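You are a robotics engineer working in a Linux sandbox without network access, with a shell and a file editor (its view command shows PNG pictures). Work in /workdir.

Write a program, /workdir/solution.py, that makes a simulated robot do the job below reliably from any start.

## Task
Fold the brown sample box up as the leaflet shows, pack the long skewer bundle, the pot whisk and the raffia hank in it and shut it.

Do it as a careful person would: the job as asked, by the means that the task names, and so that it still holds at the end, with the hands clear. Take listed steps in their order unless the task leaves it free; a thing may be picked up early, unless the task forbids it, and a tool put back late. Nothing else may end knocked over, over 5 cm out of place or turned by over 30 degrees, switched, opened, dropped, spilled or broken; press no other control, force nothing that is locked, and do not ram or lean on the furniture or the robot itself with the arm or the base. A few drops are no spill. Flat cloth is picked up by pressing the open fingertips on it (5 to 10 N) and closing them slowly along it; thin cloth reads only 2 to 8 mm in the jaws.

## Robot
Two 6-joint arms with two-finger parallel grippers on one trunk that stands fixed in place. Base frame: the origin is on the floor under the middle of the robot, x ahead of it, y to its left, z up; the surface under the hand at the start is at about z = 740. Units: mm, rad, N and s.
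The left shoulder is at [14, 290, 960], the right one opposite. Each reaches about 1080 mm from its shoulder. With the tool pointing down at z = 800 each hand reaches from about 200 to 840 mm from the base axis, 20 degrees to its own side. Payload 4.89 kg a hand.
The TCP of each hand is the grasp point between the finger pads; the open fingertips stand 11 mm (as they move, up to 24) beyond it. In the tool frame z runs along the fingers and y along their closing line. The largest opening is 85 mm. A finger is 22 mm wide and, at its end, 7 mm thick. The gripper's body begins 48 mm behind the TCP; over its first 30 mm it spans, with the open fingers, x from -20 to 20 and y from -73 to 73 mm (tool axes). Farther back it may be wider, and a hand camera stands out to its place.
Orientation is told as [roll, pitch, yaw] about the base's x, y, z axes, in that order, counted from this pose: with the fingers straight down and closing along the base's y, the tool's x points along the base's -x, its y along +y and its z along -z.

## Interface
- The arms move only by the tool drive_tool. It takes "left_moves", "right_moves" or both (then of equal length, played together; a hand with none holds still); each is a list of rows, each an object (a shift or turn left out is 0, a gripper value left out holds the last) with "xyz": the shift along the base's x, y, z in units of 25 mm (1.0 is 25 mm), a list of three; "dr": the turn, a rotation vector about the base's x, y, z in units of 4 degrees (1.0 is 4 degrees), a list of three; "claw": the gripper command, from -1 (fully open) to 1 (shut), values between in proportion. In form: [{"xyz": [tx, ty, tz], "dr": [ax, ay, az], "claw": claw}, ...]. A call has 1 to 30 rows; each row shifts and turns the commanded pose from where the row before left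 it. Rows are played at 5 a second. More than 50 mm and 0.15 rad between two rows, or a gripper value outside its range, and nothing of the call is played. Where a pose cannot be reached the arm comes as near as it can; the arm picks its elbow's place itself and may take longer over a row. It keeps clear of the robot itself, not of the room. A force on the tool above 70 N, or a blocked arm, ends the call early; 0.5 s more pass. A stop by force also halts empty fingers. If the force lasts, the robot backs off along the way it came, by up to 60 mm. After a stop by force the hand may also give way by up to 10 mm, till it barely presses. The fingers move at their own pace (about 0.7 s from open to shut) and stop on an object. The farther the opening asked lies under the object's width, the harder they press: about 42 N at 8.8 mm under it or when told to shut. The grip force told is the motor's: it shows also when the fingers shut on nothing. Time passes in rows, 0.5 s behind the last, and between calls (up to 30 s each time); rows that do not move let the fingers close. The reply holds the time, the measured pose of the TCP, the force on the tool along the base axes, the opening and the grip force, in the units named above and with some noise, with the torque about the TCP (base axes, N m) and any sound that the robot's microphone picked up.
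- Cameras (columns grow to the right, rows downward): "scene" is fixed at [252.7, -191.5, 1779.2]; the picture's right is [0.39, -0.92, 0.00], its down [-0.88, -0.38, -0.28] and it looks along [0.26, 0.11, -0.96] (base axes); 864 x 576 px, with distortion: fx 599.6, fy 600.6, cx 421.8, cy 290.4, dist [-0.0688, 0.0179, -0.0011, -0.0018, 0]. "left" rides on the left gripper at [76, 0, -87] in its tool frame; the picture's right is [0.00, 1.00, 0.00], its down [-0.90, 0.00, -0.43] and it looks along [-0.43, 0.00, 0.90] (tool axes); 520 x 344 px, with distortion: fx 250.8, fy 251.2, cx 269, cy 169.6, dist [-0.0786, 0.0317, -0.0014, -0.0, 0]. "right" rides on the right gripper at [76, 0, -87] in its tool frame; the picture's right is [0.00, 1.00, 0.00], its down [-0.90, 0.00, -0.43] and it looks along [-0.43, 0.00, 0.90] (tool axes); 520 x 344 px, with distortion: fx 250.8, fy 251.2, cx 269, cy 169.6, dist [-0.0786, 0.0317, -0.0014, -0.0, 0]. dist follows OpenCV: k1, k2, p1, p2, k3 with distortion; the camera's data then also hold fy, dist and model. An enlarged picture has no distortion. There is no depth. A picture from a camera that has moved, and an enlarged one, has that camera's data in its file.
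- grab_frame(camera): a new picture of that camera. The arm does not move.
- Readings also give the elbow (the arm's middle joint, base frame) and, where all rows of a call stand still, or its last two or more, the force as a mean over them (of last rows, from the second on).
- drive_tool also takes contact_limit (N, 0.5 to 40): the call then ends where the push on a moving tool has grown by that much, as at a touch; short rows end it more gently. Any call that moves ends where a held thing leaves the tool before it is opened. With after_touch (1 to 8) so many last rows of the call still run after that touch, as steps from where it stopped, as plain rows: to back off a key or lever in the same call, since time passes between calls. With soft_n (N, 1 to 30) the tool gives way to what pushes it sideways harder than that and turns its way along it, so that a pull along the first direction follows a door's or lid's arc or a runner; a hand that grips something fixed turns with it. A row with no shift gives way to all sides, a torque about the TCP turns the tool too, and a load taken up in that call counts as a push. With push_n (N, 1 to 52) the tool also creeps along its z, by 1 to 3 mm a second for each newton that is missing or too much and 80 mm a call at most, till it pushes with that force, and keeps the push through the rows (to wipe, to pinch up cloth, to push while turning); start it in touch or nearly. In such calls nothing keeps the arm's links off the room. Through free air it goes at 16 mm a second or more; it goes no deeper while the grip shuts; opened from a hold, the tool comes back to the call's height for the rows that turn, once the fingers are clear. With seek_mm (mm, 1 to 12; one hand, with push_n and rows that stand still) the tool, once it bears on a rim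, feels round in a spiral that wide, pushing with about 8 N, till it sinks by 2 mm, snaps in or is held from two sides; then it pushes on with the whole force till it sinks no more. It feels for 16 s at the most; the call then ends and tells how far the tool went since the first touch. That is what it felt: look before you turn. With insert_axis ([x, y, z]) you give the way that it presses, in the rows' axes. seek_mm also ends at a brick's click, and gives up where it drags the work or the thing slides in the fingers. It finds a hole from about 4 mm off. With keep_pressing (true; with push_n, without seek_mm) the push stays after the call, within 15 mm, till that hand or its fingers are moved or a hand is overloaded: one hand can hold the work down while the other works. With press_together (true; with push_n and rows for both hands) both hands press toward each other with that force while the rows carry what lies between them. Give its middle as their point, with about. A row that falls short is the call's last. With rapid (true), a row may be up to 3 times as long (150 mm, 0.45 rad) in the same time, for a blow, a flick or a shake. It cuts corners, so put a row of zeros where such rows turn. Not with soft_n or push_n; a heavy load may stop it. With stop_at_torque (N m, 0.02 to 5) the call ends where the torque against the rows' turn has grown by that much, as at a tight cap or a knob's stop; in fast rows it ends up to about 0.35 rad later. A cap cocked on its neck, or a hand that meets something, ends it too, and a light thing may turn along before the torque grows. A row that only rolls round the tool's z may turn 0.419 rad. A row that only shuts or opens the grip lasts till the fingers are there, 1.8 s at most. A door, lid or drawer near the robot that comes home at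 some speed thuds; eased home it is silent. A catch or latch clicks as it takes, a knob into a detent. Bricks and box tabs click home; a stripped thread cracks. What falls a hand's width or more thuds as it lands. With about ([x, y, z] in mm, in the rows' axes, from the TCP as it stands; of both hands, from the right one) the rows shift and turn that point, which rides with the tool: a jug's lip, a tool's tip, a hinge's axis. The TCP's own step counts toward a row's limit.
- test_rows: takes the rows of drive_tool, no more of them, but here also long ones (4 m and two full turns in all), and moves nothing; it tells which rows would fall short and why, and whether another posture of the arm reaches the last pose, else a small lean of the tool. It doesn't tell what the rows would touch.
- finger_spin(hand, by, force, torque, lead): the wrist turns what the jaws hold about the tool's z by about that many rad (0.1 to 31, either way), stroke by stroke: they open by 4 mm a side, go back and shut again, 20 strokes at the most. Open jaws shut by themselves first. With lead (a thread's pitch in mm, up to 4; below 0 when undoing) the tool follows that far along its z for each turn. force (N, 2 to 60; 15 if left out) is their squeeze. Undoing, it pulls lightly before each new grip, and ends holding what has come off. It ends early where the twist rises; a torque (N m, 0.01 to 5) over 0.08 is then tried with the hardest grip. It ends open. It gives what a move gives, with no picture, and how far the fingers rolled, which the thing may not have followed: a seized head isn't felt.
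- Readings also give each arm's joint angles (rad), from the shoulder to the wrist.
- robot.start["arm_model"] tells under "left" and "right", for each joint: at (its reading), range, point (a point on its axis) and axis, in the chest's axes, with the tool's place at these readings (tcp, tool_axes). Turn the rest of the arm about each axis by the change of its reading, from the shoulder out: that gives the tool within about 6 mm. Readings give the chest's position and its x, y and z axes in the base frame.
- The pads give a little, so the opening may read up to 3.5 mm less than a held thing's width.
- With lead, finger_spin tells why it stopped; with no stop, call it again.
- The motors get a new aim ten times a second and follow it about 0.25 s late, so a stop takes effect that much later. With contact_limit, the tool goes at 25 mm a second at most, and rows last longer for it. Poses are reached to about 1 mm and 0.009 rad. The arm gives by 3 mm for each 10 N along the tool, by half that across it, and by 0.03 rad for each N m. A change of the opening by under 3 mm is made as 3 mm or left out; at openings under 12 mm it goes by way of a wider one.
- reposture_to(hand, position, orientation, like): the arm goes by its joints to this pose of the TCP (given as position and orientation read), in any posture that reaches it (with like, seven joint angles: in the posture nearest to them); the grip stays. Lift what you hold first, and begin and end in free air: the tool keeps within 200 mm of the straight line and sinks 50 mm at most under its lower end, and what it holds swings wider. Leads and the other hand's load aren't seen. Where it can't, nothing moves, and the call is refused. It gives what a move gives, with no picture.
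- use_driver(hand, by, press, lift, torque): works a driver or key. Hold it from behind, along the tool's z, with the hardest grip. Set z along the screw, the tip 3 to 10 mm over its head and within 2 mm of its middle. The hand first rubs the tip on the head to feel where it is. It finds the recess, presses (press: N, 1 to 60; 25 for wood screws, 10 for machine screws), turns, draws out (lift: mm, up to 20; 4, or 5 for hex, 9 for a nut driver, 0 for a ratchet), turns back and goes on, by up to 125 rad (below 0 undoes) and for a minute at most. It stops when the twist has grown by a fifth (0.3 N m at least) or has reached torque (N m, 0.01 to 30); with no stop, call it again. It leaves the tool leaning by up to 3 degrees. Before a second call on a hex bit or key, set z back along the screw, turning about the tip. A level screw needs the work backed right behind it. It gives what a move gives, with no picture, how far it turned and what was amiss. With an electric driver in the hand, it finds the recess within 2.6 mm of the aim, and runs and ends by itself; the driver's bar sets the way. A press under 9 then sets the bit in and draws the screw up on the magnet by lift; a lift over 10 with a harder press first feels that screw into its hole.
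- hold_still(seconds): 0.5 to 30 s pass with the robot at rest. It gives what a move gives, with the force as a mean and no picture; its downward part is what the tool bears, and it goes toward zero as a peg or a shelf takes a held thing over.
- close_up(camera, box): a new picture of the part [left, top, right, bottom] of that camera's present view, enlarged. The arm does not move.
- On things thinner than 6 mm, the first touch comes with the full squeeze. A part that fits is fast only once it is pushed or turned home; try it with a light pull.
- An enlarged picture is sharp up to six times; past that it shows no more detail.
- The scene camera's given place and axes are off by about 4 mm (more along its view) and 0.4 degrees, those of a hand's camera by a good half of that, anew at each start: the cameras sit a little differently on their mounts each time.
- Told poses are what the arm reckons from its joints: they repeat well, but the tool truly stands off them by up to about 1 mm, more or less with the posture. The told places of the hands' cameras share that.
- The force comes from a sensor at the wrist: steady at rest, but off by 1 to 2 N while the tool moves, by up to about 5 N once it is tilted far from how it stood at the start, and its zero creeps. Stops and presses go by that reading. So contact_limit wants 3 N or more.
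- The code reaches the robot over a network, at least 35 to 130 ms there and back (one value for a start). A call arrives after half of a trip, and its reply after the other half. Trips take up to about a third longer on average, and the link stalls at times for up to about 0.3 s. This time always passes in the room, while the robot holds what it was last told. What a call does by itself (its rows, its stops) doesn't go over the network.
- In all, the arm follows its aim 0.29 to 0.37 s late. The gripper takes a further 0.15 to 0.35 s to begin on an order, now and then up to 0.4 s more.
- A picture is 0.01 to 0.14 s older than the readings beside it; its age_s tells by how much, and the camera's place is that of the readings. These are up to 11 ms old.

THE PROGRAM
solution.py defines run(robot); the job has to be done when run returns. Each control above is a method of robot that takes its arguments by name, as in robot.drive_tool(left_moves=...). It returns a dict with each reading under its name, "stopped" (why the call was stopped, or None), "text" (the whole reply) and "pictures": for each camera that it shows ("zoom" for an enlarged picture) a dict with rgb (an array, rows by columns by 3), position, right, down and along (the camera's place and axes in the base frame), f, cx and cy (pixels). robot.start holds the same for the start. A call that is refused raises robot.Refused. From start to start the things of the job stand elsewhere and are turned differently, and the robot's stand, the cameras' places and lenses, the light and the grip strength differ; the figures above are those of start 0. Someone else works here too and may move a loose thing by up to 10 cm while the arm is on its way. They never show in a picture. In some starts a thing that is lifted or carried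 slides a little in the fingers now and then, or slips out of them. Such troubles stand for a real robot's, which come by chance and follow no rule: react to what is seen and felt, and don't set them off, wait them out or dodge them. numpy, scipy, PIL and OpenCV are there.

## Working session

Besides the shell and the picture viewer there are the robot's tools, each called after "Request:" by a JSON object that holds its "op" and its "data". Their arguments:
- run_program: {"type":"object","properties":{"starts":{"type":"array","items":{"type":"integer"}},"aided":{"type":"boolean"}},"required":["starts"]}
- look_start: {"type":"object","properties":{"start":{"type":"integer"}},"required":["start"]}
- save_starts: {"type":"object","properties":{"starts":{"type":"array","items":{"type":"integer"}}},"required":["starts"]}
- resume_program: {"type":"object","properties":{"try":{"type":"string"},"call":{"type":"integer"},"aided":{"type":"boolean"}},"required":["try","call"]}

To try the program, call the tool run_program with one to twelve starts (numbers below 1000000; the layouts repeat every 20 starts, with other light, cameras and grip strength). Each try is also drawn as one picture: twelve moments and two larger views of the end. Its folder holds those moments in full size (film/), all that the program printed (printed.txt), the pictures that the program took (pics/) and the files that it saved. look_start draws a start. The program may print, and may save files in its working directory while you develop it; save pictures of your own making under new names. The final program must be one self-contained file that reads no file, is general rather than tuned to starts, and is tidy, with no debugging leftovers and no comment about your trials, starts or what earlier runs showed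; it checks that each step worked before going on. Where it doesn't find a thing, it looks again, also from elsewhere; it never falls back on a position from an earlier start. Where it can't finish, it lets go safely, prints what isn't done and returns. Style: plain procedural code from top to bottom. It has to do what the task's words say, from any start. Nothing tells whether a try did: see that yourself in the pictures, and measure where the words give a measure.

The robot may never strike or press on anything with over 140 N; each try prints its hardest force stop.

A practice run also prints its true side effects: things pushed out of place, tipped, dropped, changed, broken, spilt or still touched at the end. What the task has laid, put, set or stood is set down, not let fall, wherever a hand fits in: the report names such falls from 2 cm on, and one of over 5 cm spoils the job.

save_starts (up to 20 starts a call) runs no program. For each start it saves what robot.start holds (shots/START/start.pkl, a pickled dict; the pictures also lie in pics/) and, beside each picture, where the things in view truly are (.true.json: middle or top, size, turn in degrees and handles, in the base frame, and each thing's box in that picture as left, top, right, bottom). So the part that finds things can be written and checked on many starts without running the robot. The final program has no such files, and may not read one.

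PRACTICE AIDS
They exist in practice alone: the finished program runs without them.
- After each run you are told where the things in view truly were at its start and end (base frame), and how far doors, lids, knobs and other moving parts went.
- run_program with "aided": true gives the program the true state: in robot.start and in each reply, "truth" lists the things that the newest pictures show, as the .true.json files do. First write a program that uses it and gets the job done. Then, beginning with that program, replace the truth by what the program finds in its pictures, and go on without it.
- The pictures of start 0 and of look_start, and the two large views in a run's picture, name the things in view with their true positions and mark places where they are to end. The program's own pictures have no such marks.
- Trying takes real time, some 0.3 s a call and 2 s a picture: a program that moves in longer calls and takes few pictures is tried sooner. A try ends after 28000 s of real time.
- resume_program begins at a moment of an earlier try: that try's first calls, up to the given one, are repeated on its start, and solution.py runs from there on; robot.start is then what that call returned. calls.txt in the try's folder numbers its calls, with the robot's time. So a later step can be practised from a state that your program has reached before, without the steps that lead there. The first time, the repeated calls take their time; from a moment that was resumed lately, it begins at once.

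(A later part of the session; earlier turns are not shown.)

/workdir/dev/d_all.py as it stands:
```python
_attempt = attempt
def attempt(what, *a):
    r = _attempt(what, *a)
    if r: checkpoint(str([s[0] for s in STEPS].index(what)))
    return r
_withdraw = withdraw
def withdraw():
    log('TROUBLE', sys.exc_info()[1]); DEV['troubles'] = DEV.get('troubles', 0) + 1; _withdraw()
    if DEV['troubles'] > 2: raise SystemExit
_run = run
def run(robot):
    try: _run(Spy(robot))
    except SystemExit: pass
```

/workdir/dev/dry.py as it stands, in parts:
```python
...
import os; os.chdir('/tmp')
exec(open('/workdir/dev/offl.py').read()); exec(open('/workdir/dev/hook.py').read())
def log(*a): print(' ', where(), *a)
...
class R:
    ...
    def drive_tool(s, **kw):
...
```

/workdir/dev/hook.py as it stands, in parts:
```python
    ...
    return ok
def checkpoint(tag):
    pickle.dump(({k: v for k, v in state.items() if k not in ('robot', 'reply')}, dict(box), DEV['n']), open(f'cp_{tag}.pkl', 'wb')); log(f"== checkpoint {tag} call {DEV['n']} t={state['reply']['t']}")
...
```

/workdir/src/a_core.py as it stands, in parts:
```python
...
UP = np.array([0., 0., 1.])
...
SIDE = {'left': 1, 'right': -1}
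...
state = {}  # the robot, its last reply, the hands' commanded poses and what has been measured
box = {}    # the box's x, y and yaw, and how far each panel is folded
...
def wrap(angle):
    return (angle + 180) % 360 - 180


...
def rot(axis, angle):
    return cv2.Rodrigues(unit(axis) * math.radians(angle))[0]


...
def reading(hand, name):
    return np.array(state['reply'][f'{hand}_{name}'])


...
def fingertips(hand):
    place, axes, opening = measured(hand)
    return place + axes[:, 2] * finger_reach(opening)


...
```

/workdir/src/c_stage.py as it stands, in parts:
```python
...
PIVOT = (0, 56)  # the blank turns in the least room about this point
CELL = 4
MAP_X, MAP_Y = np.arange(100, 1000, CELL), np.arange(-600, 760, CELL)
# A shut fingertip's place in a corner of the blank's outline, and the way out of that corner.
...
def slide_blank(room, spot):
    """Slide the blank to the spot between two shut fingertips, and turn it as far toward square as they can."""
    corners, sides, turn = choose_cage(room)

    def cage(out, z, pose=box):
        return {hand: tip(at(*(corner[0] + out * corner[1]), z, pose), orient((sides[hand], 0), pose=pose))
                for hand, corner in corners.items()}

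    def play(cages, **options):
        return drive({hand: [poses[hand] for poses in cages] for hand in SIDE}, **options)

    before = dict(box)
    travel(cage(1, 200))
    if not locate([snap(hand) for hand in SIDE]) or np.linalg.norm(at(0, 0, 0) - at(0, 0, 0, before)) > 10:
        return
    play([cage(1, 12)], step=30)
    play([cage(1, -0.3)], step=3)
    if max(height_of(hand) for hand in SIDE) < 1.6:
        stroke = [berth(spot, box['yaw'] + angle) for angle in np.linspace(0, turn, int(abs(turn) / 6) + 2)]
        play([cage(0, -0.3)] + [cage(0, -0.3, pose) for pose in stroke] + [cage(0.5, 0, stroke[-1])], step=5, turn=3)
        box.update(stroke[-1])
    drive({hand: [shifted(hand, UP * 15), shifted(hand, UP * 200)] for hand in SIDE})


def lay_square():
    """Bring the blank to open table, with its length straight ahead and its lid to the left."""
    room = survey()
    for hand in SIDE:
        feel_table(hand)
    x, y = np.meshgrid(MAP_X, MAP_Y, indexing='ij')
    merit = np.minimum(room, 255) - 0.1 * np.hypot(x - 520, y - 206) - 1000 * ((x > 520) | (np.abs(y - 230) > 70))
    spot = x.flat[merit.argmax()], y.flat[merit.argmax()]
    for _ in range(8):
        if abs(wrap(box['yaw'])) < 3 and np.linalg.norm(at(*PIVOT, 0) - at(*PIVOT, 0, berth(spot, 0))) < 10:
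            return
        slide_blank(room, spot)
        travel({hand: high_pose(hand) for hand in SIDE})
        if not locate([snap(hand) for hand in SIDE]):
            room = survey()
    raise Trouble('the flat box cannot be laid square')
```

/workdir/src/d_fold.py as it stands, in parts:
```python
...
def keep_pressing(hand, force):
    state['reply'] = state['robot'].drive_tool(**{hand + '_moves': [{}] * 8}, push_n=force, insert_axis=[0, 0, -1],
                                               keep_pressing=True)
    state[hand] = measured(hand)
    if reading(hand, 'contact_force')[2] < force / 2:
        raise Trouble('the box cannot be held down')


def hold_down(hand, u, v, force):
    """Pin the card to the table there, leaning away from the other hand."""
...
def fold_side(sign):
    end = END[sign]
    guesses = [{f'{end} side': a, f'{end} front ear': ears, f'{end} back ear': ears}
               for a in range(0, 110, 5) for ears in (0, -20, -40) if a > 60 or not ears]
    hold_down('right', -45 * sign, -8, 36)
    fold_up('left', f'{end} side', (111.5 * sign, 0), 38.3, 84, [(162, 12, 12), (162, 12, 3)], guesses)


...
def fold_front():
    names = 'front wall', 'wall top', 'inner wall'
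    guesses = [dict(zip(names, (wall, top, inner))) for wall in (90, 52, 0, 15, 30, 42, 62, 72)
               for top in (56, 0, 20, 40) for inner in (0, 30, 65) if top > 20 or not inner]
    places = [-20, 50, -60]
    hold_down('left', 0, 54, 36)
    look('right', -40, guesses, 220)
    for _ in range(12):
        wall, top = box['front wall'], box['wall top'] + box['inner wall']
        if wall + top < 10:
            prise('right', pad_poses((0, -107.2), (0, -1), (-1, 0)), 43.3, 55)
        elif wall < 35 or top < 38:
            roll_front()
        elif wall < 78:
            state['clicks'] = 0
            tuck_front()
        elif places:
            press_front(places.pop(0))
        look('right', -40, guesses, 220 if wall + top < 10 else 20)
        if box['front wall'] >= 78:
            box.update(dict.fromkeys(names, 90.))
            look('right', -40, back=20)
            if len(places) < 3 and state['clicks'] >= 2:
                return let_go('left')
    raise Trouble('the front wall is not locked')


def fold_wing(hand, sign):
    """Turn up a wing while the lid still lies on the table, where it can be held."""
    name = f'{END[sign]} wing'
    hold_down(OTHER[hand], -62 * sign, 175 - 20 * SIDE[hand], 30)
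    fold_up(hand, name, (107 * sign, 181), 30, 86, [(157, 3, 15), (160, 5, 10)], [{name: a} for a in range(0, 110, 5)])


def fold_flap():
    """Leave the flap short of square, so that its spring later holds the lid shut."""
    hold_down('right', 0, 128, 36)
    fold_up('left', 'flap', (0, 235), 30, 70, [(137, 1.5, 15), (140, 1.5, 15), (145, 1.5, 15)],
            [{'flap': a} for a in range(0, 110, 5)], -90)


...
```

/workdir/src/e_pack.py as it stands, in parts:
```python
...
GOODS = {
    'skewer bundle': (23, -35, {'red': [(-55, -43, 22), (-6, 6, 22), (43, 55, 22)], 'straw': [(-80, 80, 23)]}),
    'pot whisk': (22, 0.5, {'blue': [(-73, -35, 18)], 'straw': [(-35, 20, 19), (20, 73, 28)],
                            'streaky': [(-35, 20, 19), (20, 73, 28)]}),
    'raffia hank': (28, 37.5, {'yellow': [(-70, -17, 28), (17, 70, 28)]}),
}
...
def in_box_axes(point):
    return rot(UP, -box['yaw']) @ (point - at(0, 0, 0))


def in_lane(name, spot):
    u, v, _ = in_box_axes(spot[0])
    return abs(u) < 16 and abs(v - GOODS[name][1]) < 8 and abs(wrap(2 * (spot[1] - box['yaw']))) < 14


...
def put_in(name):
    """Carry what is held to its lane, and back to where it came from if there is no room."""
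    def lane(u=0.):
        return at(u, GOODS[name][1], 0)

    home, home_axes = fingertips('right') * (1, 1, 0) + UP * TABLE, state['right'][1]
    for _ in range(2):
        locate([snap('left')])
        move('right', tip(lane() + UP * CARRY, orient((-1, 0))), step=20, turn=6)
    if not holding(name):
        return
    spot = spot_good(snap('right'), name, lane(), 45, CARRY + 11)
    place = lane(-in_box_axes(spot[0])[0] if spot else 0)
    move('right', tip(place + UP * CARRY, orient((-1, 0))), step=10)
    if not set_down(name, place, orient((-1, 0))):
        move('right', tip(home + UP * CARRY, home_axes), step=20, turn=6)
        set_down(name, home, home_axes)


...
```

```bash
cd /workdir && python3 - <<'E'
import re
def sub(f,a,b):
    s=open(f).read(); assert s.count(a)==1,(f,a,s.count(a)); open(f,'w').write(s.replace(a,b))
sub('src/c_stage.py',"""    play([cage(1, -0.3)], step=3)
""","""    play([cage(1, SKIM)], step=2)
""")
sub('src/c_stage.py',"""        play([cage(0, -0.3)] + [cage(0, -0.3, pose) for pose in stroke] + [cage(0.5, 0, stroke[-1])], step=5, turn=3)
        box.update(stroke[-1])
""","""        cages = [cage(0, SKIM)] + [cage(0, SKIM, pose) for pose in stroke] + [cage(0.5, 2, stroke[-1])]
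        if not play(cages, step=4, turn=2.5, contact_limit=35):
            box.update(stroke[-1])
""")
sub('src/c_stage.py',"CELL = 4\n","SKIM = 0.1       # fingertips any higher ride up on the card instead of pushing it\nCELL = 4\n")
sub('src/c_stage.py',"    for _ in range(8):\n        if abs(wrap(box['yaw'])) < 3","    for _ in range(10):\n        if abs(wrap(box['yaw'])) < 3")
sub('src/d_fold.py',"""    state['reply'] = state['robot'].drive_tool(**{hand + '_moves': [{}] * 8}, push_n=force, insert_axis=[0, 0, -1],
                                               keep_pressing=True)
""","""    \"\"\"Press down until the hand is next moved. A loaded arm tends forward, so it draws back a little as it presses.\"\"\"
    rows = [{}] * 4 + [{'xyz': [-force / 2400, 0, 0]}] * 4 + [{}] * 3
    state['reply'] = state['robot'].drive_tool(**{hand + '_moves': rows}, push_n=force, insert_axis=[0, 0, -1],
                                               keep_pressing=True)
""")
sub('src/d_fold.py',"hold_down('right', -45 * sign, -8, 36)","hold_down('right', -45 * sign, -8, 42)")
sub('src/d_fold.py',"hold_down('left', 0, 54, 36)","hold_down('left', 0, 54, 42)")
sub('src/d_fold.py',"175 - 20 * SIDE[hand], 30)","175 - 20 * SIDE[hand], 42)")
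sub('src/d_fold.py',"hold_down('right', 0, 128, 36)","hold_down('right', 0, 128, 42)")
sub('src/d_fold.py',"30, 70, [(137, 1.5, 15), (140, 1.5, 15), (145, 1.5, 15)]","30, 73, [(143, 1.5, 15), (148, 1.5, 15), (153, 1.5, 15)]")
sub('src/e_pack.py',"abs(u) < 16 and abs(v - GOODS[name][1]) < 8 and abs(wrap(2 * (spot[1] - box['yaw']))) < 14","abs(u) < 20 and abs(v - GOODS[name][1]) < 12 and abs(wrap(2 * (spot[1] - box['yaw']))) < 20")
sub('src/e_pack.py',"CARRY + 11)","CARRY + 7)")
sub('dev/hook.py',"def checkpoint(tag):","""_move = move
def move(hand, *poses, **options):
    if DEV.get('split') and sys._getframe(1).f_code.co_name == 'shut_lid' and 2 < len(poses) < 10:
        for p in poses:
            _move(hand, p, **options); log('     horn F', np.round(rot(UP, -box['yaw']) @ reading('right', 'contact_force')), 'at', np.round(in_box_axes(fingertips('right')), 1))
        return False
    return _move(hand, *poses, **options)
DEV['split'] = True
def checkpoint(tag):""")
E
python3 build.py dev/d_all.py && python3 dev/dry.py | tail -5; nproc; free -g | head -2
```

```text
1220 lines
  shut_lid:174      horn F [ 0.  0. 40.] at [ -0.8 -69.2  41.5]
  shut_lid:174      horn F [ 0.  0. 40.] at [ -0.8 -69.2  41.5]
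  shut_lid:174      horn F [ 0.  0. 40.] at [ -0.8 -69.2  41.5]
  shut_lid:174      horn F [ 0.  0. 40.] at [ -0.8 -69.2  41.5]
shut the lid 613
2
               total        used        free      shared  buff/cache   available
Mem:               3           0           3           0           0           3
```

Request:
{"op": "run_program", "data": {"starts": [101,102,103,104,105,109,112,118], "aided": true}}

```text
start 101: the program ran to its end; ended at 804 s after 309 calls; force stops 0; side effects: none; picture: runs/049_start101/film.png
truly, at the start (base frame, mm): brown sample box middle [476.0, -7.0, 741.0], turned -102.0 degrees; long skewer bundle middle [530.0, -279.0, 755.0], turned -164.0 degrees; brown sample box inside top [478.0, -7.0, 743.0], turned -102.0 degrees; pot whisk middle [545.0, -337.0, 753.0], turned -164.0 degrees; raffia hank middle [563.0, -395.0, 753.0], turned -164.0 degrees; goods tray middle [546.0, -337.0, 746.0], turned -164.0 degrees; brown sample box back wall middle [563.0, -26.0, 741.0], turned to -0.0 degrees (shut 90.0, open 0.0); brown sample box lid middle [644.0, -44.0, 741.0], turned to 0.0 degrees (shut 90.0, open 0.0); brown sample box left back ear middle [590.0, 102.0, 741.0], turned to 0.0 degrees (shut 90.0, open 0.0); brown sample box left lid wing middle [672.0, 74.0, 741.0], turned to 0.0 degrees (shut 90.0, open 0.0); brown sample box left side middle [504.0, 121.0, 741.0], turned to 0.0 degrees (shut 90.0, open 0.0); brown sample box right back ear middle [534.0, -153.0, 741.0], turned to 0.0 degrees (shut 90.0, open 0.0); brown sample box lid flap middle [721.0, -60.0, 741.0], turned to 0.0 degrees (shut 90.0, open 0.0); brown sample box right lid wing middle [620.0, -162.0, 741.0], turned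 to 0.0 degrees (shut 90.0, open 0.0); brown sample box front wall middle [390.0, 12.0, 741.0], turned to -0.0 degrees (shut 90.0, open 0.0); brown sample box right side middle [448.0, -135.0, 741.0], turned to 0.0 degrees (shut 90.0, open 0.0)
truly, at the end (base frame, mm): brown sample box middle [516.0, 142.0, 741.0], turned -1.0 degrees; brown sample box inside top [516.0, 144.0, 743.0], turned -1.0 degrees; brown sample box wall top middle [515.0, 76.0, 779.0], turned to 92.5 degrees (shut 90.0, open 0.0); brown sample box lid flap middle [515.0, 84.0, 774.0], turned to 88.2 degrees (shut 90.0, open 0.0); brown sample box front wall middle [515.0, 72.0, 761.0], turned to 89.2 degrees (shut 90.0, open 0.0); brown sample box back wall middle [518.0, 212.0, 761.0], turned to 86.2 degrees (shut 90.0, open 0.0); brown sample box inner wall middle [515.0, 80.0, 761.0], turned to 86.5 degrees (shut 90.0, open 0.0); brown sample box lid middle [516.0, 149.0, 784.0], turned to 89.5 degrees (shut 90.0, open 0.0); brown sample box left lid wing middle [409.0, 148.0, 770.0], turned to 87.5 degrees (shut 90.0, open 0.0); brown sample box left side middle [405.0, 144.0, 761.0], turned to 90.3 degrees (shut 90.0, open 0.0); brown sample box right side middle [628.0, 139.0, 761.0], turned to 90.1 degrees (shut 90.0, open 0.0); goods tray middle [546.0, -337.0, 746.0], turned -164.0 degrees; top frame middle [450.0, 670.0, 745.0], turned -90.0 degrees; pink t-shirt middle [867.0, 301.0, 772.0], its own corners (two of the hem, then the upper outer ends) [[946.0, 305.0, 741.0], [874.0, 297.0, 741.0], [818.0, 399.0, 741.0], [922.0, 224.0, 741.0]], the middle of its top edge [783.0, 323.0, 745.0], 21% lying open
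truly, parts that move: brown sample box back wall turns from 90 (shut) to 0 (open) degrees: -0 at the start, -0.1 to 91.1 on the way, 86.2 at the end; brown sample box lid turns from 90 (shut) to 0 (open) degrees: 0 at the start, 0 to 92.3 on the way, 89.5 at the end; brown sample box left back ear turns from 90 (shut) to 0 (open) degrees: 0 at the start, -78.9 to 172 on the way, 89.2 at the end; brown sample box left lid wing turns from 90 (shut) to 0 (open) degrees: 0 at the start, 0 to 152.9 on the way, 87.5 at the end; brown sample box left side turns from 90 (shut) to 0 (open) degrees: 0 at the start, 0 to 161.2 on the way, 90.3 at the end; brown sample box right back ear turns from 90 (shut) to 0 (open) degrees: 0 at the start, -78.6 to 172 on the way, 89.2 at the end; brown sample box lid flap turns from 90 (shut) to 0 (open) degrees: 0 at the start, 0 to 140.8 on the way, 88.2 at the end; brown sample box right lid wing turns from 90 (shut) to 0 (open) degrees: 0 at the start, 0 to 157.3 on the way, 90.2 at the end
The box is folded, packed and shut.

start 102: the program ran to its end; ended at 802 s after 310 calls; force stops 0; side effects: none; picture: runs/049_start102/film.png
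truly, at the start (base frame, mm): brown sample box middle [427.0, 82.0, 741.0], turned -92.0 degrees; long skewer bundle middle [542.0, -260.0, 755.0], turned 30.0 degrees; brown sample box inside top [428.0, 82.0, 743.0], turned -92.0 degrees; pot whisk middle [513.0, -207.0, 753.0], turned 30.0 degrees; raffia hank middle [482.0, -156.0, 753.0], turned 30.0 degrees; brown sample box back wall middle [515.0, 79.0, 741.0], turned to -0.0 degrees (shut 90.0, open 0.0); brown sample box lid middle [598.0, 76.0, 741.0], turned to 0.0 degrees (shut 90.0, open 0.0); brown sample box left lid wing middle [605.0, 197.0, 741.0], turned to 0.0 degrees (shut 90.0, open 0.0); brown sample box left back ear middle [519.0, 209.0, 741.0], turned to 0.0 degrees (shut 90.0, open 0.0); brown sample box lid flap middle [677.0, 73.0, 741.0], turned to 0.0 degrees (shut 90.0, open 0.0); brown sample box right lid wing middle [596.0, -45.0, 741.0], turned to 0.0 degrees (shut 90.0, open 0.0); brown sample box right back ear middle [510.0, -51.0, 741.0], turned to 0.0 degrees (shut 90.0, open 0.0); brown sample box left side middle [431.0, 213.0, 741.0], turned to 0.0 degrees (shut 90.0, open 0.0); brown sample box right side middle [422.0, -48.0, 741.0], turned to 0.0 degrees (shut 90.0, open 0.0); napkin middle [795.0, -300.0, 767.0], its own corners [[794.0, -337.0, 740.0], [844.0, -298.0, 741.0], [762.0, -174.0, 749.0], [694.0, -282.0, 740.0]], 22% lying open; brown sample box front wall middle [338.0, 85.0, 741.0], turned to -0.0 degrees (shut 90.0, open 0.0)
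truly, at the end (base frame, mm): brown sample box middle [518.0, 147.0, 741.0], turned -1.0 degrees; brown sample box inside top [518.0, 148.0, 743.0], turned -1.0 degrees; brown sample box wall top middle [517.0, 81.0, 779.0], turned to 92.9 degrees (shut 90.0, open 0.0); brown sample box lid flap middle [517.0, 89.0, 775.0], turned to 88.3 degrees (shut 90.0, open 0.0); brown sample box front wall middle [517.0, 77.0, 761.0], turned to 89.2 degrees (shut 90.0, open 0.0); brown sample box inner wall middle [517.0, 84.0, 761.0], turned to 86.0 degrees (shut 90.0, open 0.0); brown sample box back wall middle [520.0, 217.0, 761.0], turned to 86.2 degrees (shut 90.0, open 0.0); goods tray middle [512.0, -208.0, 746.0], turned 30.0 degrees; brown sample box lid middle [518.0, 154.0, 784.0], turned to 89.3 degrees (shut 90.0, open 0.0); brown sample box left lid wing middle [411.0, 152.0, 771.0], turned to 87.0 degrees (shut 90.0, open 0.0); brown sample box left side middle [407.0, 149.0, 761.0], turned to 89.6 degrees (shut 90.0, open 0.0); brown sample box right side middle [629.0, 145.0, 761.0], turned to 91.6 degrees (shut 90.0, open 0.0); pink t-shirt middle [817.0, 401.0, 772.0], its own corners (two of the hem, then the upper outer ends) [[896.0, 405.0, 741.0], [824.0, 397.0, 741.0], [768.0, 499.0, 741.0], [872.0, 324.0, 741.0]], the middle of its top edge [733.0, 423.0, 745.0], 21% lying open; leaflet middle [866.0, 78.0, 873.0], turned -92.0 degrees
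truly, parts that move: brown sample box back wall turns from 90 (shut) to 0 (open) degrees: -0 at the start, -0.1 to 91.8 on the way, 86.2 at the end; brown sample box lid turns from 90 (shut) to 0 (open) degrees: 0 at the start, 0 to 92.1 on the way, 89.3 at the end; brown sample box left lid wing turns from 90 (shut) to 0 (open) degrees: 0 at the start, 0 to 150.9 on the way, 87 at the end; brown sample box left back ear turns from 90 (shut) to 0 (open) degrees: 0 at the start, -78.9 to 172 on the way, 89.2 at the end; brown sample box lid flap turns from 90 (shut) to 0 (open) degrees: 0 at the start, 0 to 138.9 on the way, 88.3 at the end; brown sample box right lid wing turns from 90 (shut) to 0 (open) degrees: 0 at the start, 0 to 158.8 on the way, 91.2 at the end; brown sample box right back ear turns from 90 (shut) to 0 (open) degrees: 0 at the start, -78.9 to 172 on the way, 89.3 at the end; brown sample box left side turns from 90 (shut) to 0 (open) degrees: 0 at the start, 0 to 161.3 on the way, 89.6 at the end
The box is folded, packed and shut.

start 103: the program ran to its end; ended at 876 s after 346 calls; force stops 0; side effects: none; picture: runs/049_start103/film.png
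truly, at the start (base frame, mm): brown sample box middle [473.0, 103.0, 741.0], turned -116.0 degrees; long skewer bundle middle [494.0, -312.0, 755.0], turned -49.0 degrees; brown sample box inside top [474.0, 103.0, 743.0], turned -116.0 degrees; pot whisk middle [541.0, -274.0, 753.0], turned -49.0 degrees; raffia hank middle [585.0, -234.0, 753.0], turned -49.0 degrees; brown sample box back wall middle [552.0, 65.0, 741.0], turned to -0.0 degrees (shut 90.0, open 0.0); brown sample box lid middle [627.0, 29.0, 741.0], turned to 0.0 degrees (shut 90.0, open 0.0); goods tray middle [540.0, -273.0, 746.0], turned -49.0 degrees; brown sample box left back ear middle [608.0, 183.0, 741.0], turned to 0.0 degrees (shut 90.0, open 0.0); brown sample box left lid wing middle [682.0, 137.0, 741.0], turned to 0.0 degrees (shut 90.0, open 0.0); brown sample box left side middle [530.0, 221.0, 741.0], turned to 0.0 degrees (shut 90.0, open 0.0); brown sample box right back ear middle [495.0, -52.0, 741.0], turned to 0.0 degrees (shut 90.0, open 0.0); brown sample box right lid wing middle [576.0, -81.0, 741.0], turned to 0.0 degrees (shut 90.0, open 0.0); brown sample box lid flap middle [698.0, -6.0, 741.0], turned to 0.0 degrees (shut 90.0, open 0.0); brown sample box right side middle [416.0, -14.0, 741.0], turned to 0.0 degrees (shut 90.0, open 0.0); brown sample box front wall middle [393.0, 142.0, 741.0], turned to -0.0 degrees (shut 90.0, open 0.0)
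truly, at the end (base frame, mm): brown sample box wall top middle [514.0, 75.0, 779.0], turned to 93.5 degrees (shut 90.0, open 0.0); brown sample box lid flap middle [514.0, 83.0, 774.0], turned to 88.1 degrees (shut 90.0, open 0.0); brown sample box front wall middle [514.0, 72.0, 761.0], turned to 89.2 degrees (shut 90.0, open 0.0); brown sample box back wall middle [517.0, 211.0, 761.0], turned to 86.2 degrees (shut 90.0, open 0.0); brown sample box lid middle [515.0, 149.0, 784.0], turned to 89.7 degrees (shut 90.0, open 0.0); goods tray middle [540.0, -273.0, 746.0], turned -49.0 degrees; brown sample box left lid wing middle [408.0, 147.0, 770.0], turned to 87.7 degrees (shut 90.0, open 0.0); brown sample box left side middle [404.0, 143.0, 761.0], turned to 89.5 degrees (shut 90.0, open 0.0); brown sample box right side middle [626.0, 139.0, 761.0], turned to 90.7 degrees (shut 90.0, open 0.0); pink t-shirt middle [867.0, 401.0, 772.0], its own corners (two of the hem, then the upper outer ends) [[946.0, 406.0, 741.0], [874.0, 397.0, 741.0], [818.0, 499.0, 741.0], [922.0, 324.0, 741.0]], the middle of its top edge [783.0, 423.0, 745.0], 21% lying open
truly, parts that move: brown sample box back wall turns from 90 (shut) to 0 (open) degrees: -0 at the start, -0.1 to 91.7 on the way, 86.2 at the end; brown sample box lid turns from 90 (shut) to 0 (open) degrees: 0 at the start, -0.1 to 92.4 on the way, 89.7 at the end; brown sample box left back ear turns from 90 (shut) to 0 (open) degrees: 0 at the start, -78.9 to 172 on the way, 89.2 at the end; brown sample box left lid wing turns from 90 (shut) to 0 (open) degrees: 0 at the start, 0 to 153.1 on the way, 87.7 at the end; brown sample box left side turns from 90 (shut) to 0 (open) degrees: 0 at the start, 0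 to 160.9 on the way, 89.5 at the end; brown sample box right back ear turns from 90 (shut) to 0 (open) degrees: 0 at the start, -78.9 to 172 on the way, 89.2 at the end; brown sample box right lid wing turns from 90 (shut) to 0 (open) degrees: 0 at the start, 0 to 157.5 on the way, 90.1 at the end; brown sample box lid flap turns from 90 (shut) to 0 (open) degrees: 0 at the start, 0 to 140.4 on the way, 88.1 at the end
The box is folded, packed and shut.

start 104: the program ran to its end; ended at 997 s after 399 calls; force stops 6, the hardest at 70 N; side effects: none; picture: runs/049_start104/film.png
truly, at the start (base frame, mm): brown sample box middle [397.0, 58.0, 741.0], turned 159.0 degrees; long skewer bundle middle [495.0, -413.0, 755.0], turned 41.0 degrees; brown sample box inside top [397.0, 57.0, 743.0], turned 159.0 degrees; pot whisk middle [456.0, -367.0, 753.0], turned 41.0 degrees; raffia hank middle [416.0, -322.0, 753.0], turned 41.0 degrees; brown sample box left front ear middle [551.0, 96.0, 741.0], turned to 0.0 degrees (shut 90.0, open 0.0); brown sample box left side middle [520.0, 12.0, 741.0], turned to 0.0 degrees (shut 90.0, open 0.0); leaflet middle [795.0, -19.0, 873.0], turned -91.0 degrees; brown sample box front wall middle [428.0, 141.0, 741.0], turned to -0.0 degrees (shut 90.0, open 0.0); brown sample box wall top middle [436.0, 162.0, 741.0], turned to -0.0 degrees (shut 90.0, open 0.0); brown sample box left back ear middle [489.0, -69.0, 741.0], turned to 0.0 degrees (shut 90.0, open 0.0); brown sample box inner wall middle [444.0, 182.0, 741.0], turned to 0.0 degrees (shut 90.0, open 0.0); goods tray middle [455.0, -368.0, 746.0], turned 41.0 degrees; brown sample box back wall middle [366.0, -24.0, 741.0],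 turned to -0.0 degrees (shut 90.0, open 0.0); brown sample box left lid wing middle [450.0, -147.0, 741.0], turned to 0.0 degrees (shut 90.0, open 0.0); napkin middle [745.0, -400.0, 767.0], its own corners [[744.0, -437.0, 740.0], [794.0, -398.0, 741.0], [712.0, -273.0, 749.0], [644.0, -382.0, 740.0]], 22% lying open
truly, at the end (base frame, mm): brown sample box middle [472.0, 121.0, 741.0], turned 1.0 degrees; brown sample box inside top [472.0, 122.0, 743.0], turned 1.0 degrees; brown sample box wall top middle [473.0, 55.0, 779.0], turned to 92.5 degrees (shut 90.0, open 0.0); brown sample box lid flap middle [472.0, 63.0, 772.0], turned to 87.8 degrees (shut 90.0, open 0.0); brown sample box front wall middle [473.0, 51.0, 761.0], turned to 89.2 degrees (shut 90.0, open 0.0); brown sample box inner wall middle [473.0, 59.0, 761.0], turned to 86.5 degrees (shut 90.0, open 0.0); brown sample box back wall middle [471.0, 191.0, 761.0], turned to 86.3 degrees (shut 90.0, open 0.0); brown sample box lid middle [472.0, 128.0, 783.0], turned to 90.2 degrees (shut 90.0, open 0.0); brown sample box left lid wing middle [364.0, 124.0, 770.0], turned to 88.2 degrees (shut 90.0, open 0.0); brown sample box left side middle [360.0, 120.0, 761.0], turned to 90.1 degrees (shut 90.0, open 0.0); brown sample box right side middle [583.0, 122.0, 761.0], turned to 90.2 degrees (shut 90.0, open 0.0); leaflet middle [795.0, -19.0, 873.0], turned -91.0 degrees; goods tray middle [455.0, -368.0, 746.0], turned 41.0 degrees; pink t-shirt middle [767.0, 301.0, 772.0], its own corners (two of the hem, then the upper outer ends) [[846.0, 306.0, 741.0], [774.0, 297.0, 741.0], [718.0, 399.0, 741.0], [822.0, 224.0, 741.0]], the middle of its top edge [683.0, 323.0, 745.0], 21% lying open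; top frame middle [350.0, 670.0, 745.0], turned -90.0 degrees
truly, parts that move: brown sample box left front ear turns from 90 (shut) to 0 (open) degrees: 0 at the start, -78.9 to 172 on the way, 89.5 at the end; brown sample box left side turns from 90 (shut) to 0 (open) degrees: 0 at the start, 0 to 161.1 on the way, 90.1 at the end; brown sample box front wall turns from 90 (shut) to 0 (open) degrees: -0 at the start, -0 to 90.7 on the way, 89.2 at the end; brown sample box wall top turns from 90 (shut) to 0 (open) degrees: -0 at the start, -0 to 98 on the way, 92.5 at the end; brown sample box left back ear turns from 90 (shut) to 0 (open) degrees: 0 at the start, -78.9 to 172 on the way, 89.2 at the end; brown sample box inner wall turns from 90 (shut) to 0 (open) degrees: 0 at the start, 0 to 111.2 on the way, 86.5 at the end; brown sample box back wall turns from 90 (shut) to 0 (open) degrees: -0 at the start, -0.1 to 91.8 on the way, 86.3 at the end; brown sample box left lid wing turns from 90 (shut) to 0 (open) degrees: 0 at the start, 0 to 154.5 on the way, 88.2 at the end
Could not lay the flat box square: stopped in row 6 (left hand): the force on the tool passed its limit at 70 N (the readings are from after the stop); the commanded pose is now the measured one
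The box is folded, packed and shut.

start 105: the program ran to its end; ended at 505 s after 195 calls; force stops 0; side effects: none; picture: runs/049_start105/film.png
truly, at the start (base frame, mm): brown sample box middle [384.0, 174.0, 741.0], turned 4.0 degrees; long skewer bundle middle [452.0, -331.0, 755.0], turned -16.0 degrees; brown sample box inside top [384.0, 175.0, 743.0], turned 4.0 degrees; pot whisk middle [470.0, -274.0, 753.0], turned -16.0 degrees; raffia hank middle [486.0, -216.0, 753.0], turned -16.0 degrees; brown sample box right side middle [514.0, 182.0, 741.0], turned to 0.0 degrees (shut 90.0, open 0.0); brown sample box right front ear middle [519.0, 93.0, 741.0], turned to 0.0 degrees (shut 90.0, open 0.0); napkin middle [745.0, -300.0, 767.0], its own corners [[744.0, -337.0, 740.0], [794.0, -298.0, 741.0], [712.0, -174.0, 749.0], [644.0, -282.0, 740.0]], 22% lying open; brown sample box right back ear middle [508.0, 269.0, 741.0], turned to 0.0 degrees (shut 90.0, open 0.0); leaflet middle [767.0, 43.0, 873.0], turned -91.0 degrees; brown sample box front wall middle [389.0, 85.0, 741.0], turned to -0.0 degrees (shut 90.0, open 0.0); brown sample box wall top middle [391.0, 63.0, 741.0], turned to -0.0 degrees (shut 90.0, open 0.0); brown sample box inner wall middle [392.0, 41.0, 741.0], turned to 0.0 degrees (shut 90.0, open 0.0); brown sample box back wall middle [378.0, 262.0, 741.0], turned to -0.0 degrees (shut 90.0, open 0.0); brown sample box right lid wing middle [494.0, 355.0, 741.0], turned to 0.0 degrees (shut 90.0, open 0.0); brown sample box lid middle [373.0, 345.0, 741.0], turned to 0.0 degrees (shut 90.0, open 0.0)
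truly, at the end (base frame, mm): brown sample box middle [466.0, 211.0, 742.0], turned 0.0 degrees; long skewer bundle middle [452.0, -331.0, 755.0], turned -16.0 degrees; brown sample box inside top [466.0, 213.0, 743.0], turned 0.0 degrees; pot whisk middle [470.0, -274.0, 753.0], turned -16.0 degrees; raffia hank middle [486.0, -216.0, 753.0], turned -16.0 degrees; brown sample box right lid wing middle [572.0, 386.0, 756.0], turned to 88.3 degrees (shut 90.0, open 0.0); brown sample box lid middle [465.0, 383.0, 742.0], turned to 0.0 degrees (shut 90.0, open 0.0); brown sample box lid flap middle [465.0, 461.0, 742.0], turned to 0.2 degrees (shut 90.0, open 0.0); brown sample box right back ear middle [556.0, 276.0, 761.0], turned to 94.7 degrees (shut 90.0, open 0.0); brown sample box back wall middle [465.0, 300.0, 742.0], turned to -0.0 degrees (shut 90.0, open 0.0); brown sample box left back ear middle [376.0, 276.0, 760.0], turned to 90.7 degrees (shut 90.0, open 0.0); brown sample box left lid wing middle [344.0, 385.0, 742.0], turned to 0.3 degrees (shut 90.0, open 0.0); brown sample box right side middle [578.0, 212.0, 761.0], turned to 89.0 degrees (shut 90.0, open 0.0); pink t-shirt middle [767.0, 401.0, 772.0], its own corners (two of the hem, then the upper outer ends) [[846.0, 405.0, 741.0], [774.0, 397.0, 741.0], [718.0, 499.0, 741.0], [822.0, 324.0, 741.0]], the middle of its top edge [683.0, 423.0, 745.0], 21% lying open; brown sample box left side middle [354.0, 211.0, 761.0], turned to 90.6 degrees (shut 90.0, open 0.0); brown sample box wall top middle [466.0, 145.0, 779.0], turned to 91.1 degrees (shut 90.0, open 0.0)
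truly, parts that move: brown sample box right side turns from 90 (shut) to 0 (open) degrees: 0 at the start, 0 to 160.3 on the way, 89 at the end; brown sample box right front ear turns from 90 (shut) to 0 (open) degrees: 0 at the start, -77.7 to 172 on the way, 89.5 at the end; brown sample box right back ear turns from 90 (shut) to 0 (open) degrees: 0 at the start, -77.7 to 172 on the way, 94.7 at the end; brown sample box front wall turns from 90 (shut) to 0 (open) degrees: -0 at the start, -0 to 90.8 on the way, 89.2 at the end; brown sample box wall top turns from 90 (shut) to 0 (open) degrees: -0 at the start, -0 to 98.4 on the way, 91.1 at the end; brown sample box inner wall turns from 90 (shut) to 0 (open) degrees: 0 at the start, 0 to 110 on the way, 87.8 at the end; brown sample box back wall turns from 90 (shut) to 0 (open) degrees: -0 at the start, -0.1 to 2 on the way, -0 at the end; brown sample box right lid wing turns from 90 (shut) to 0 (open) degrees: 0 at the start, 0 to 154.6 on the way, 88.3 at the end
Could not fold the near wing: a hand cannot get to where it is needed
Could not fold the near wing: a hand cannot get to where it is needed
Could not fold the near wing: a hand cannot get to where it is needed

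start 109: the program ran to its end; ended at 868 s after 332 calls; force stops 0; side effects: none; picture: runs/049_start109/film.png
truly, at the start (base frame, mm): brown sample box middle [469.0, 63.0, 741.0], turned -160.0 degrees; long skewer bundle middle [558.0, -320.0, 755.0], turned 93.0 degrees; brown sample box inside top [470.0, 62.0, 743.0], turned -160.0 degrees; pot whisk middle [498.0, -321.0, 753.0], turned 93.0 degrees; raffia hank middle [438.0, -325.0, 753.0], turned 93.0 degrees; brown sample box left side middle [592.0, 107.0, 741.0], turned to 0.0 degrees (shut 90.0, open 0.0); goods tray middle [498.0, -322.0, 746.0], turned 93.0 degrees; brown sample box left back ear middle [621.0, 25.0, 741.0], turned to 0.0 degrees (shut 90.0, open 0.0); brown sample box back wall middle [499.0, -20.0, 741.0], turned to -0.0 degrees (shut 90.0, open 0.0); napkin middle [795.0, -350.0, 767.0], its own corners [[794.0, -387.0, 740.0], [844.0, -348.0, 741.0], [762.0, -224.0, 749.0], [694.0, -332.0, 740.0]], 22% lying open; brown sample box left front ear middle [562.0, 191.0, 741.0], turned to 0.0 degrees (shut 90.0, open 0.0); brown sample box front wall middle [439.0, 146.0, 741.0], turned to -0.0 degrees (shut 90.0, open 0.0); brown sample box left lid wing middle [641.0, -60.0, 741.0], turned to 0.0 degrees (shut 90.0, open 0.0); brown sample box lid middle [527.0, -98.0, 741.0], turned to 0.0 degrees (shut 90.0, open 0.0); brown sample box wall top middle [432.0, 167.0, 741.0], turned to -0.0 degrees (shut 90.0, open 0.0); brown sample box inner wall middle [425.0, 188.0, 741.0], turned to 0.0 degrees (shut 90.0, open 0.0)
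truly, at the end (base frame, mm): brown sample box middle [510.0, 136.0, 741.0], turned -1.0 degrees; brown sample box inside top [510.0, 137.0, 743.0], turned -1.0 degrees; brown sample box wall top middle [509.0, 70.0, 779.0], turned to 93.5 degrees (shut 90.0, open 0.0); brown sample box lid flap middle [509.0, 78.0, 769.0], turned to 87.1 degrees (shut 90.0, open 0.0); brown sample box front wall middle [509.0, 66.0, 761.0], turned to 89.2 degrees (shut 90.0, open 0.0); brown sample box inner wall middle [509.0, 73.0, 761.0], turned to 85.4 degrees (shut 90.0, open 0.0); brown sample box back wall middle [511.0, 206.0, 761.0], turned to 86.4 degrees (shut 90.0, open 0.0); brown sample box lid middle [510.0, 143.0, 782.0], turned to 91.5 degrees (shut 90.0, open 0.0); brown sample box left lid wing middle [403.0, 142.0, 768.0], turned to 88.1 degrees (shut 90.0, open 0.0); brown sample box left side middle [399.0, 138.0, 761.0], turned to 89.5 degrees (shut 90.0, open 0.0); brown sample box right side middle [621.0, 134.0, 761.0], turned to 91.6 degrees (shut 90.0, open 0.0); goods tray middle [498.0, -322.0, 746.0], turned 93.0 degrees; pink t-shirt middle [817.0, 351.0, 772.0], its own corners (two of the hem, then the upper outer ends) [[896.0, 355.0, 741.0], [824.0, 347.0, 741.0], [768.0, 449.0, 741.0], [872.0, 274.0, 741.0]], the middle of its top edge [733.0, 373.0, 745.0], 21% lying open; leaflet middle [855.0, 15.0, 873.0], turned -92.0 degrees
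truly, parts that move: brown sample box left side turns from 90 (shut) to 0 (open) degrees: 0 at the start, 0 to 161.2 on the way, 89.5 at the end; brown sample box left back ear turns from 90 (shut) to 0 (open) degrees: 0 at the start, -78.9 to 172 on the way, 89.3 at the end; brown sample box back wall turns from 90 (shut) to 0 (open) degrees: -0 at the start, -0.1 to 91.7 on the way, 86.4 at the end; brown sample box left front ear turns from 90 (shut) to 0 (open) degrees: 0 at the start, -78.9 to 172 on the way, 89.5 at the end; brown sample box front wall turns from 90 (shut) to 0 (open) degrees: -0 at the start, -0 to 91.1 on the way, 89.2 at the end; brown sample box left lid wing turns from 90 (shut) to 0 (open) degrees: 0 at the start, 0 to 153.6 on the way, 88.1 at the end; brown sample box lid turns from 90 (shut) to 0 (open) degrees: 0 at the start, -0.2 to 92.6 on the way, 91.5 at the end; brown sample box wall top turns from 90 (shut) to 0 (open) degrees: -0 at the start, -0 to 99.1 on the way, 93.5 at the end
The box is folded, packed and shut.

start 112: the program ran to its end; ended at 175 s after 63 calls; force stops 0; side effects: none; picture: runs/049_start112/film.png
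truly, at the start (base frame, mm): brown sample box middle [528.0, 156.0, 741.0], turned 31.0 degrees; long skewer bundle middle [411.0, -103.0, 755.0], turned -104.0 degrees; brown sample box inside top [527.0, 158.0, 743.0], turned 31.0 degrees; pot whisk middle [469.0, -119.0, 753.0], turned -104.0 degrees; raffia hank middle [527.0, -133.0, 753.0], turned -104.0 degrees; brown sample box right back ear middle [594.0, 299.0, 741.0], turned to 0.0 degrees (shut 90.0, open 0.0); brown sample box right lid wing middle [541.0, 368.0, 741.0], turned to 0.0 degrees (shut 90.0, open 0.0); brown sample box right side middle [640.0, 224.0, 741.0], turned to 0.0 degrees (shut 90.0, open 0.0); brown sample box back wall middle [482.0, 232.0, 741.0], turned to -0.0 degrees (shut 90.0, open 0.0); brown sample box lid middle [439.0, 303.0, 741.0], turned to -0.0 degrees (shut 90.0, open 0.0); brown sample box right front ear middle [686.0, 148.0, 741.0], turned to 0.0 degrees (shut 90.0, open 0.0); brown sample box lid flap middle [398.0, 370.0, 741.0], turned to 0.0 degrees (shut 90.0, open 0.0); brown sample box front wall middle [574.0, 81.0, 741.0], turned to -0.0 degrees (shut 90.0, open 0.0); brown sample box wall top middle [585.0, 62.0, 741.0], turned to -0.0 degrees (shut 90.0, open 0.0); goods tray middle [469.0, -118.0, 746.0], turned -104.0 degrees; pink t-shirt middle [867.0, 401.0, 772.0], its own corners (two of the hem, then the upper outer ends) [[946.0, 405.0, 741.0], [874.0, 397.0, 741.0], [818.0, 499.0, 741.0], [922.0, 324.0, 741.0]], the middle of its top edge [783.0, 423.0, 745.0], 21% lying open
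truly, at the end (base frame, mm): brown sample box middle [528.0, 156.0, 742.0], turned 31.0 degrees; long skewer bundle middle [411.0, -103.0, 755.0], turned -104.0 degrees; brown sample box inside top [527.0, 158.0, 743.0], turned 31.0 degrees; pot whisk middle [469.0, -119.0, 753.0], turned -104.0 degrees; raffia hank middle [527.0, -133.0, 753.0], turned -104.0 degrees
truly, parts that move: brown sample box right back ear turns from 90 (shut) to 0 (open) degrees: 0 at the start, 0 to 0 on the way, 0 at the end; brown sample box right lid wing turns from 90 (shut) to 0 (open) degrees: 0 at the start, 0 to 0 on the way, 0 at the end; brown sample box right side turns from 90 (shut) to 0 (open) degrees: 0 at the start, 0 to 0 on the way, 0 at the end; brown sample box back wall turns from 90 (shut) to 0 (open) degrees: -0 at the start, -0 to -0 on the way, 0 at the end; brown sample box lid turns from 90 (shut) to 0 (open) degrees: -0 at the start, -0 to -0 on the way, -0 at the end; brown sample box right front ear turns from 90 (shut) to 0 (open) degrees: 0 at the start, 0 to 0 on the way, 0 at the end; brown sample box lid flap turns from 90 (shut) to 0 (open) degrees: 0 at the start, 0 to 0 on the way, 0 at the end; brown sample box front wall turns from 90 (shut) to 0 (open) degrees: -0 at the start, -0 to -0 on the way, 0 at the end
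Could not lay the flat box square: there is no room for the fingers beside the flat box
Could not lay the flat box square: there is no room for the fingers beside the flat box
Could not lay the flat box square: there is no room for the fingers beside the flat box

start 118: the program ran to its end; ended at 890 s after 363 calls; force stops 3, the hardest at 70 N; side effects: none; picture: runs/049_start118/film.png
truly, at the start (base frame, mm): brown sample box middle [403.0, 112.0, 741.0], turned -18.0 degrees; long skewer bundle middle [410.0, -217.0, 755.0], turned -126.0 degrees; brown sample box inside top [404.0, 113.0, 743.0], turned -18.0 degrees; pot whisk middle [458.0, -253.0, 753.0], turned -126.0 degrees; raffia hank middle [507.0, -287.0, 753.0], turned -126.0 degrees; napkin middle [745.0, -350.0, 767.0], its own corners [[744.0, -387.0, 740.0], [794.0, -348.0, 741.0], [712.0, -224.0, 749.0], [644.0, -332.0, 740.0]], 22% lying open; brown sample box right lid wing middle [573.0, 239.0, 741.0], turned to 0.0 degrees (shut 90.0, open 0.0); brown sample box right back ear middle [554.0, 154.0, 741.0], turned to 0.0 degrees (shut 90.0, open 0.0); brown sample box right side middle [527.0, 71.0, 741.0], turned to 0.0 degrees (shut 90.0, open 0.0); brown sample box lid middle [457.0, 274.0, 741.0], turned to 0.0 degrees (shut 90.0, open 0.0); brown sample box back wall middle [431.0, 196.0, 741.0], turned to -0.0 degrees (shut 90.0, open 0.0); leaflet middle [771.0, 16.0, 873.0], turned -94.0 degrees; brown sample box lid flap middle [482.0, 349.0, 741.0], turned to 0.0 degrees (shut 90.0, open 0.0); pink t-shirt middle [767.0, 351.0, 772.0], its own corners (two of the hem, then the upper outer ends) [[846.0, 355.0, 741.0], [774.0, 347.0, 741.0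], [718.0, 449.0, 741.0], [822.0, 274.0, 741.0]], the middle of its top edge [683.0, 373.0, 745.0], 21% lying open; brown sample box right front ear middle [499.0, -14.0, 741.0], turned to 0.0 degrees (shut 90.0, open 0.0); goods tray middle [458.0, -252.0, 746.0], turned -126.0 degrees
truly, at the end (base frame, mm): brown sample box middle [464.0, 168.0, 741.0], turned -2.0 degrees; brown sample box wall top middle [462.0, 102.0, 779.0], turned to 93.7 degrees (shut 90.0, open 0.0); brown sample box lid flap middle [463.0, 110.0, 772.0], turned to 87.7 degrees (shut 90.0, open 0.0); brown sample box front wall middle [462.0, 99.0, 761.0], turned to 89.2 degrees (shut 90.0, open 0.0); brown sample box inner wall middle [463.0, 106.0, 761.0], turned to 85.3 degrees (shut 90.0, open 0.0); brown sample box back wall middle [466.0, 238.0, 761.0], turned to 86.3 degrees (shut 90.0, open 0.0); brown sample box lid middle [464.0, 176.0, 783.0], turned to 90.6 degrees (shut 90.0, open 0.0); brown sample box left lid wing middle [357.0, 175.0, 769.0], turned to 89.6 degrees (shut 90.0, open 0.0); goods tray middle [458.0, -252.0, 746.0], turned -126.0 degrees; brown sample box left side middle [353.0, 171.0, 761.0], turned to 90.7 degrees (shut 90.0, open 0.0); brown sample box right side middle [576.0, 165.0, 761.0], turned to 90.3 degrees (shut 90.0, open 0.0); leaflet middle [771.0, 16.0, 873.0], turned -94.0 degrees; pink t-shirt middle [767.0, 351.0, 772.0], its own corners (two of the hem, then the upper outer ends) [[846.0, 355.0, 741.0], [774.0, 347.0, 741.0], [718.0, 449.0, 741.0], [822.0, 274.0, 741.0]], the middle of its top edge [683.0, 373.0, 745.0], 21% lying open
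truly, parts that move: brown sample box right lid wing turns from 90 (shut) to 0 (open) degrees: 0 at the start, 0 to 155.7 on the way, 89.1 at the end; brown sample box right back ear turns from 90 (shut) to 0 (open) degrees: 0 at the start, -78.9 to 170.8 on the way, 89.3 at the end; brown sample box right side turns from 90 (shut) to 0 (open) degrees: 0 at the start, 0 to 160.7 on the way, 90.3 at the end; brown sample box lid turns from 90 (shut) to 0 (open) degrees: 0 at the start, -0.1 to 92.3 on the way, 90.6 at the end; brown sample box back wall turns from 90 (shut) to 0 (open) degrees: -0 at the start, -0.1 to 91.7 on the way, 86.3 at the end; brown sample box lid flap turns from 90 (shut) to 0 (open) degrees: 0 at the start, 0 to 133.7 on the way, 87.7 at the end; brown sample box right front ear turns from 90 (shut) to 0 (open) degrees: 0 at the start, -78.9 to 172 on the way, 89.5 at the end; brown sample box left back ear turns from 90 (shut) to 0 (open) degrees: 0 at the start, -78.9 to 172 on the way, 89.4 at the end
Could not pack the goods: the pot whisk cannot be found
The box is folded, packed and shut.
```

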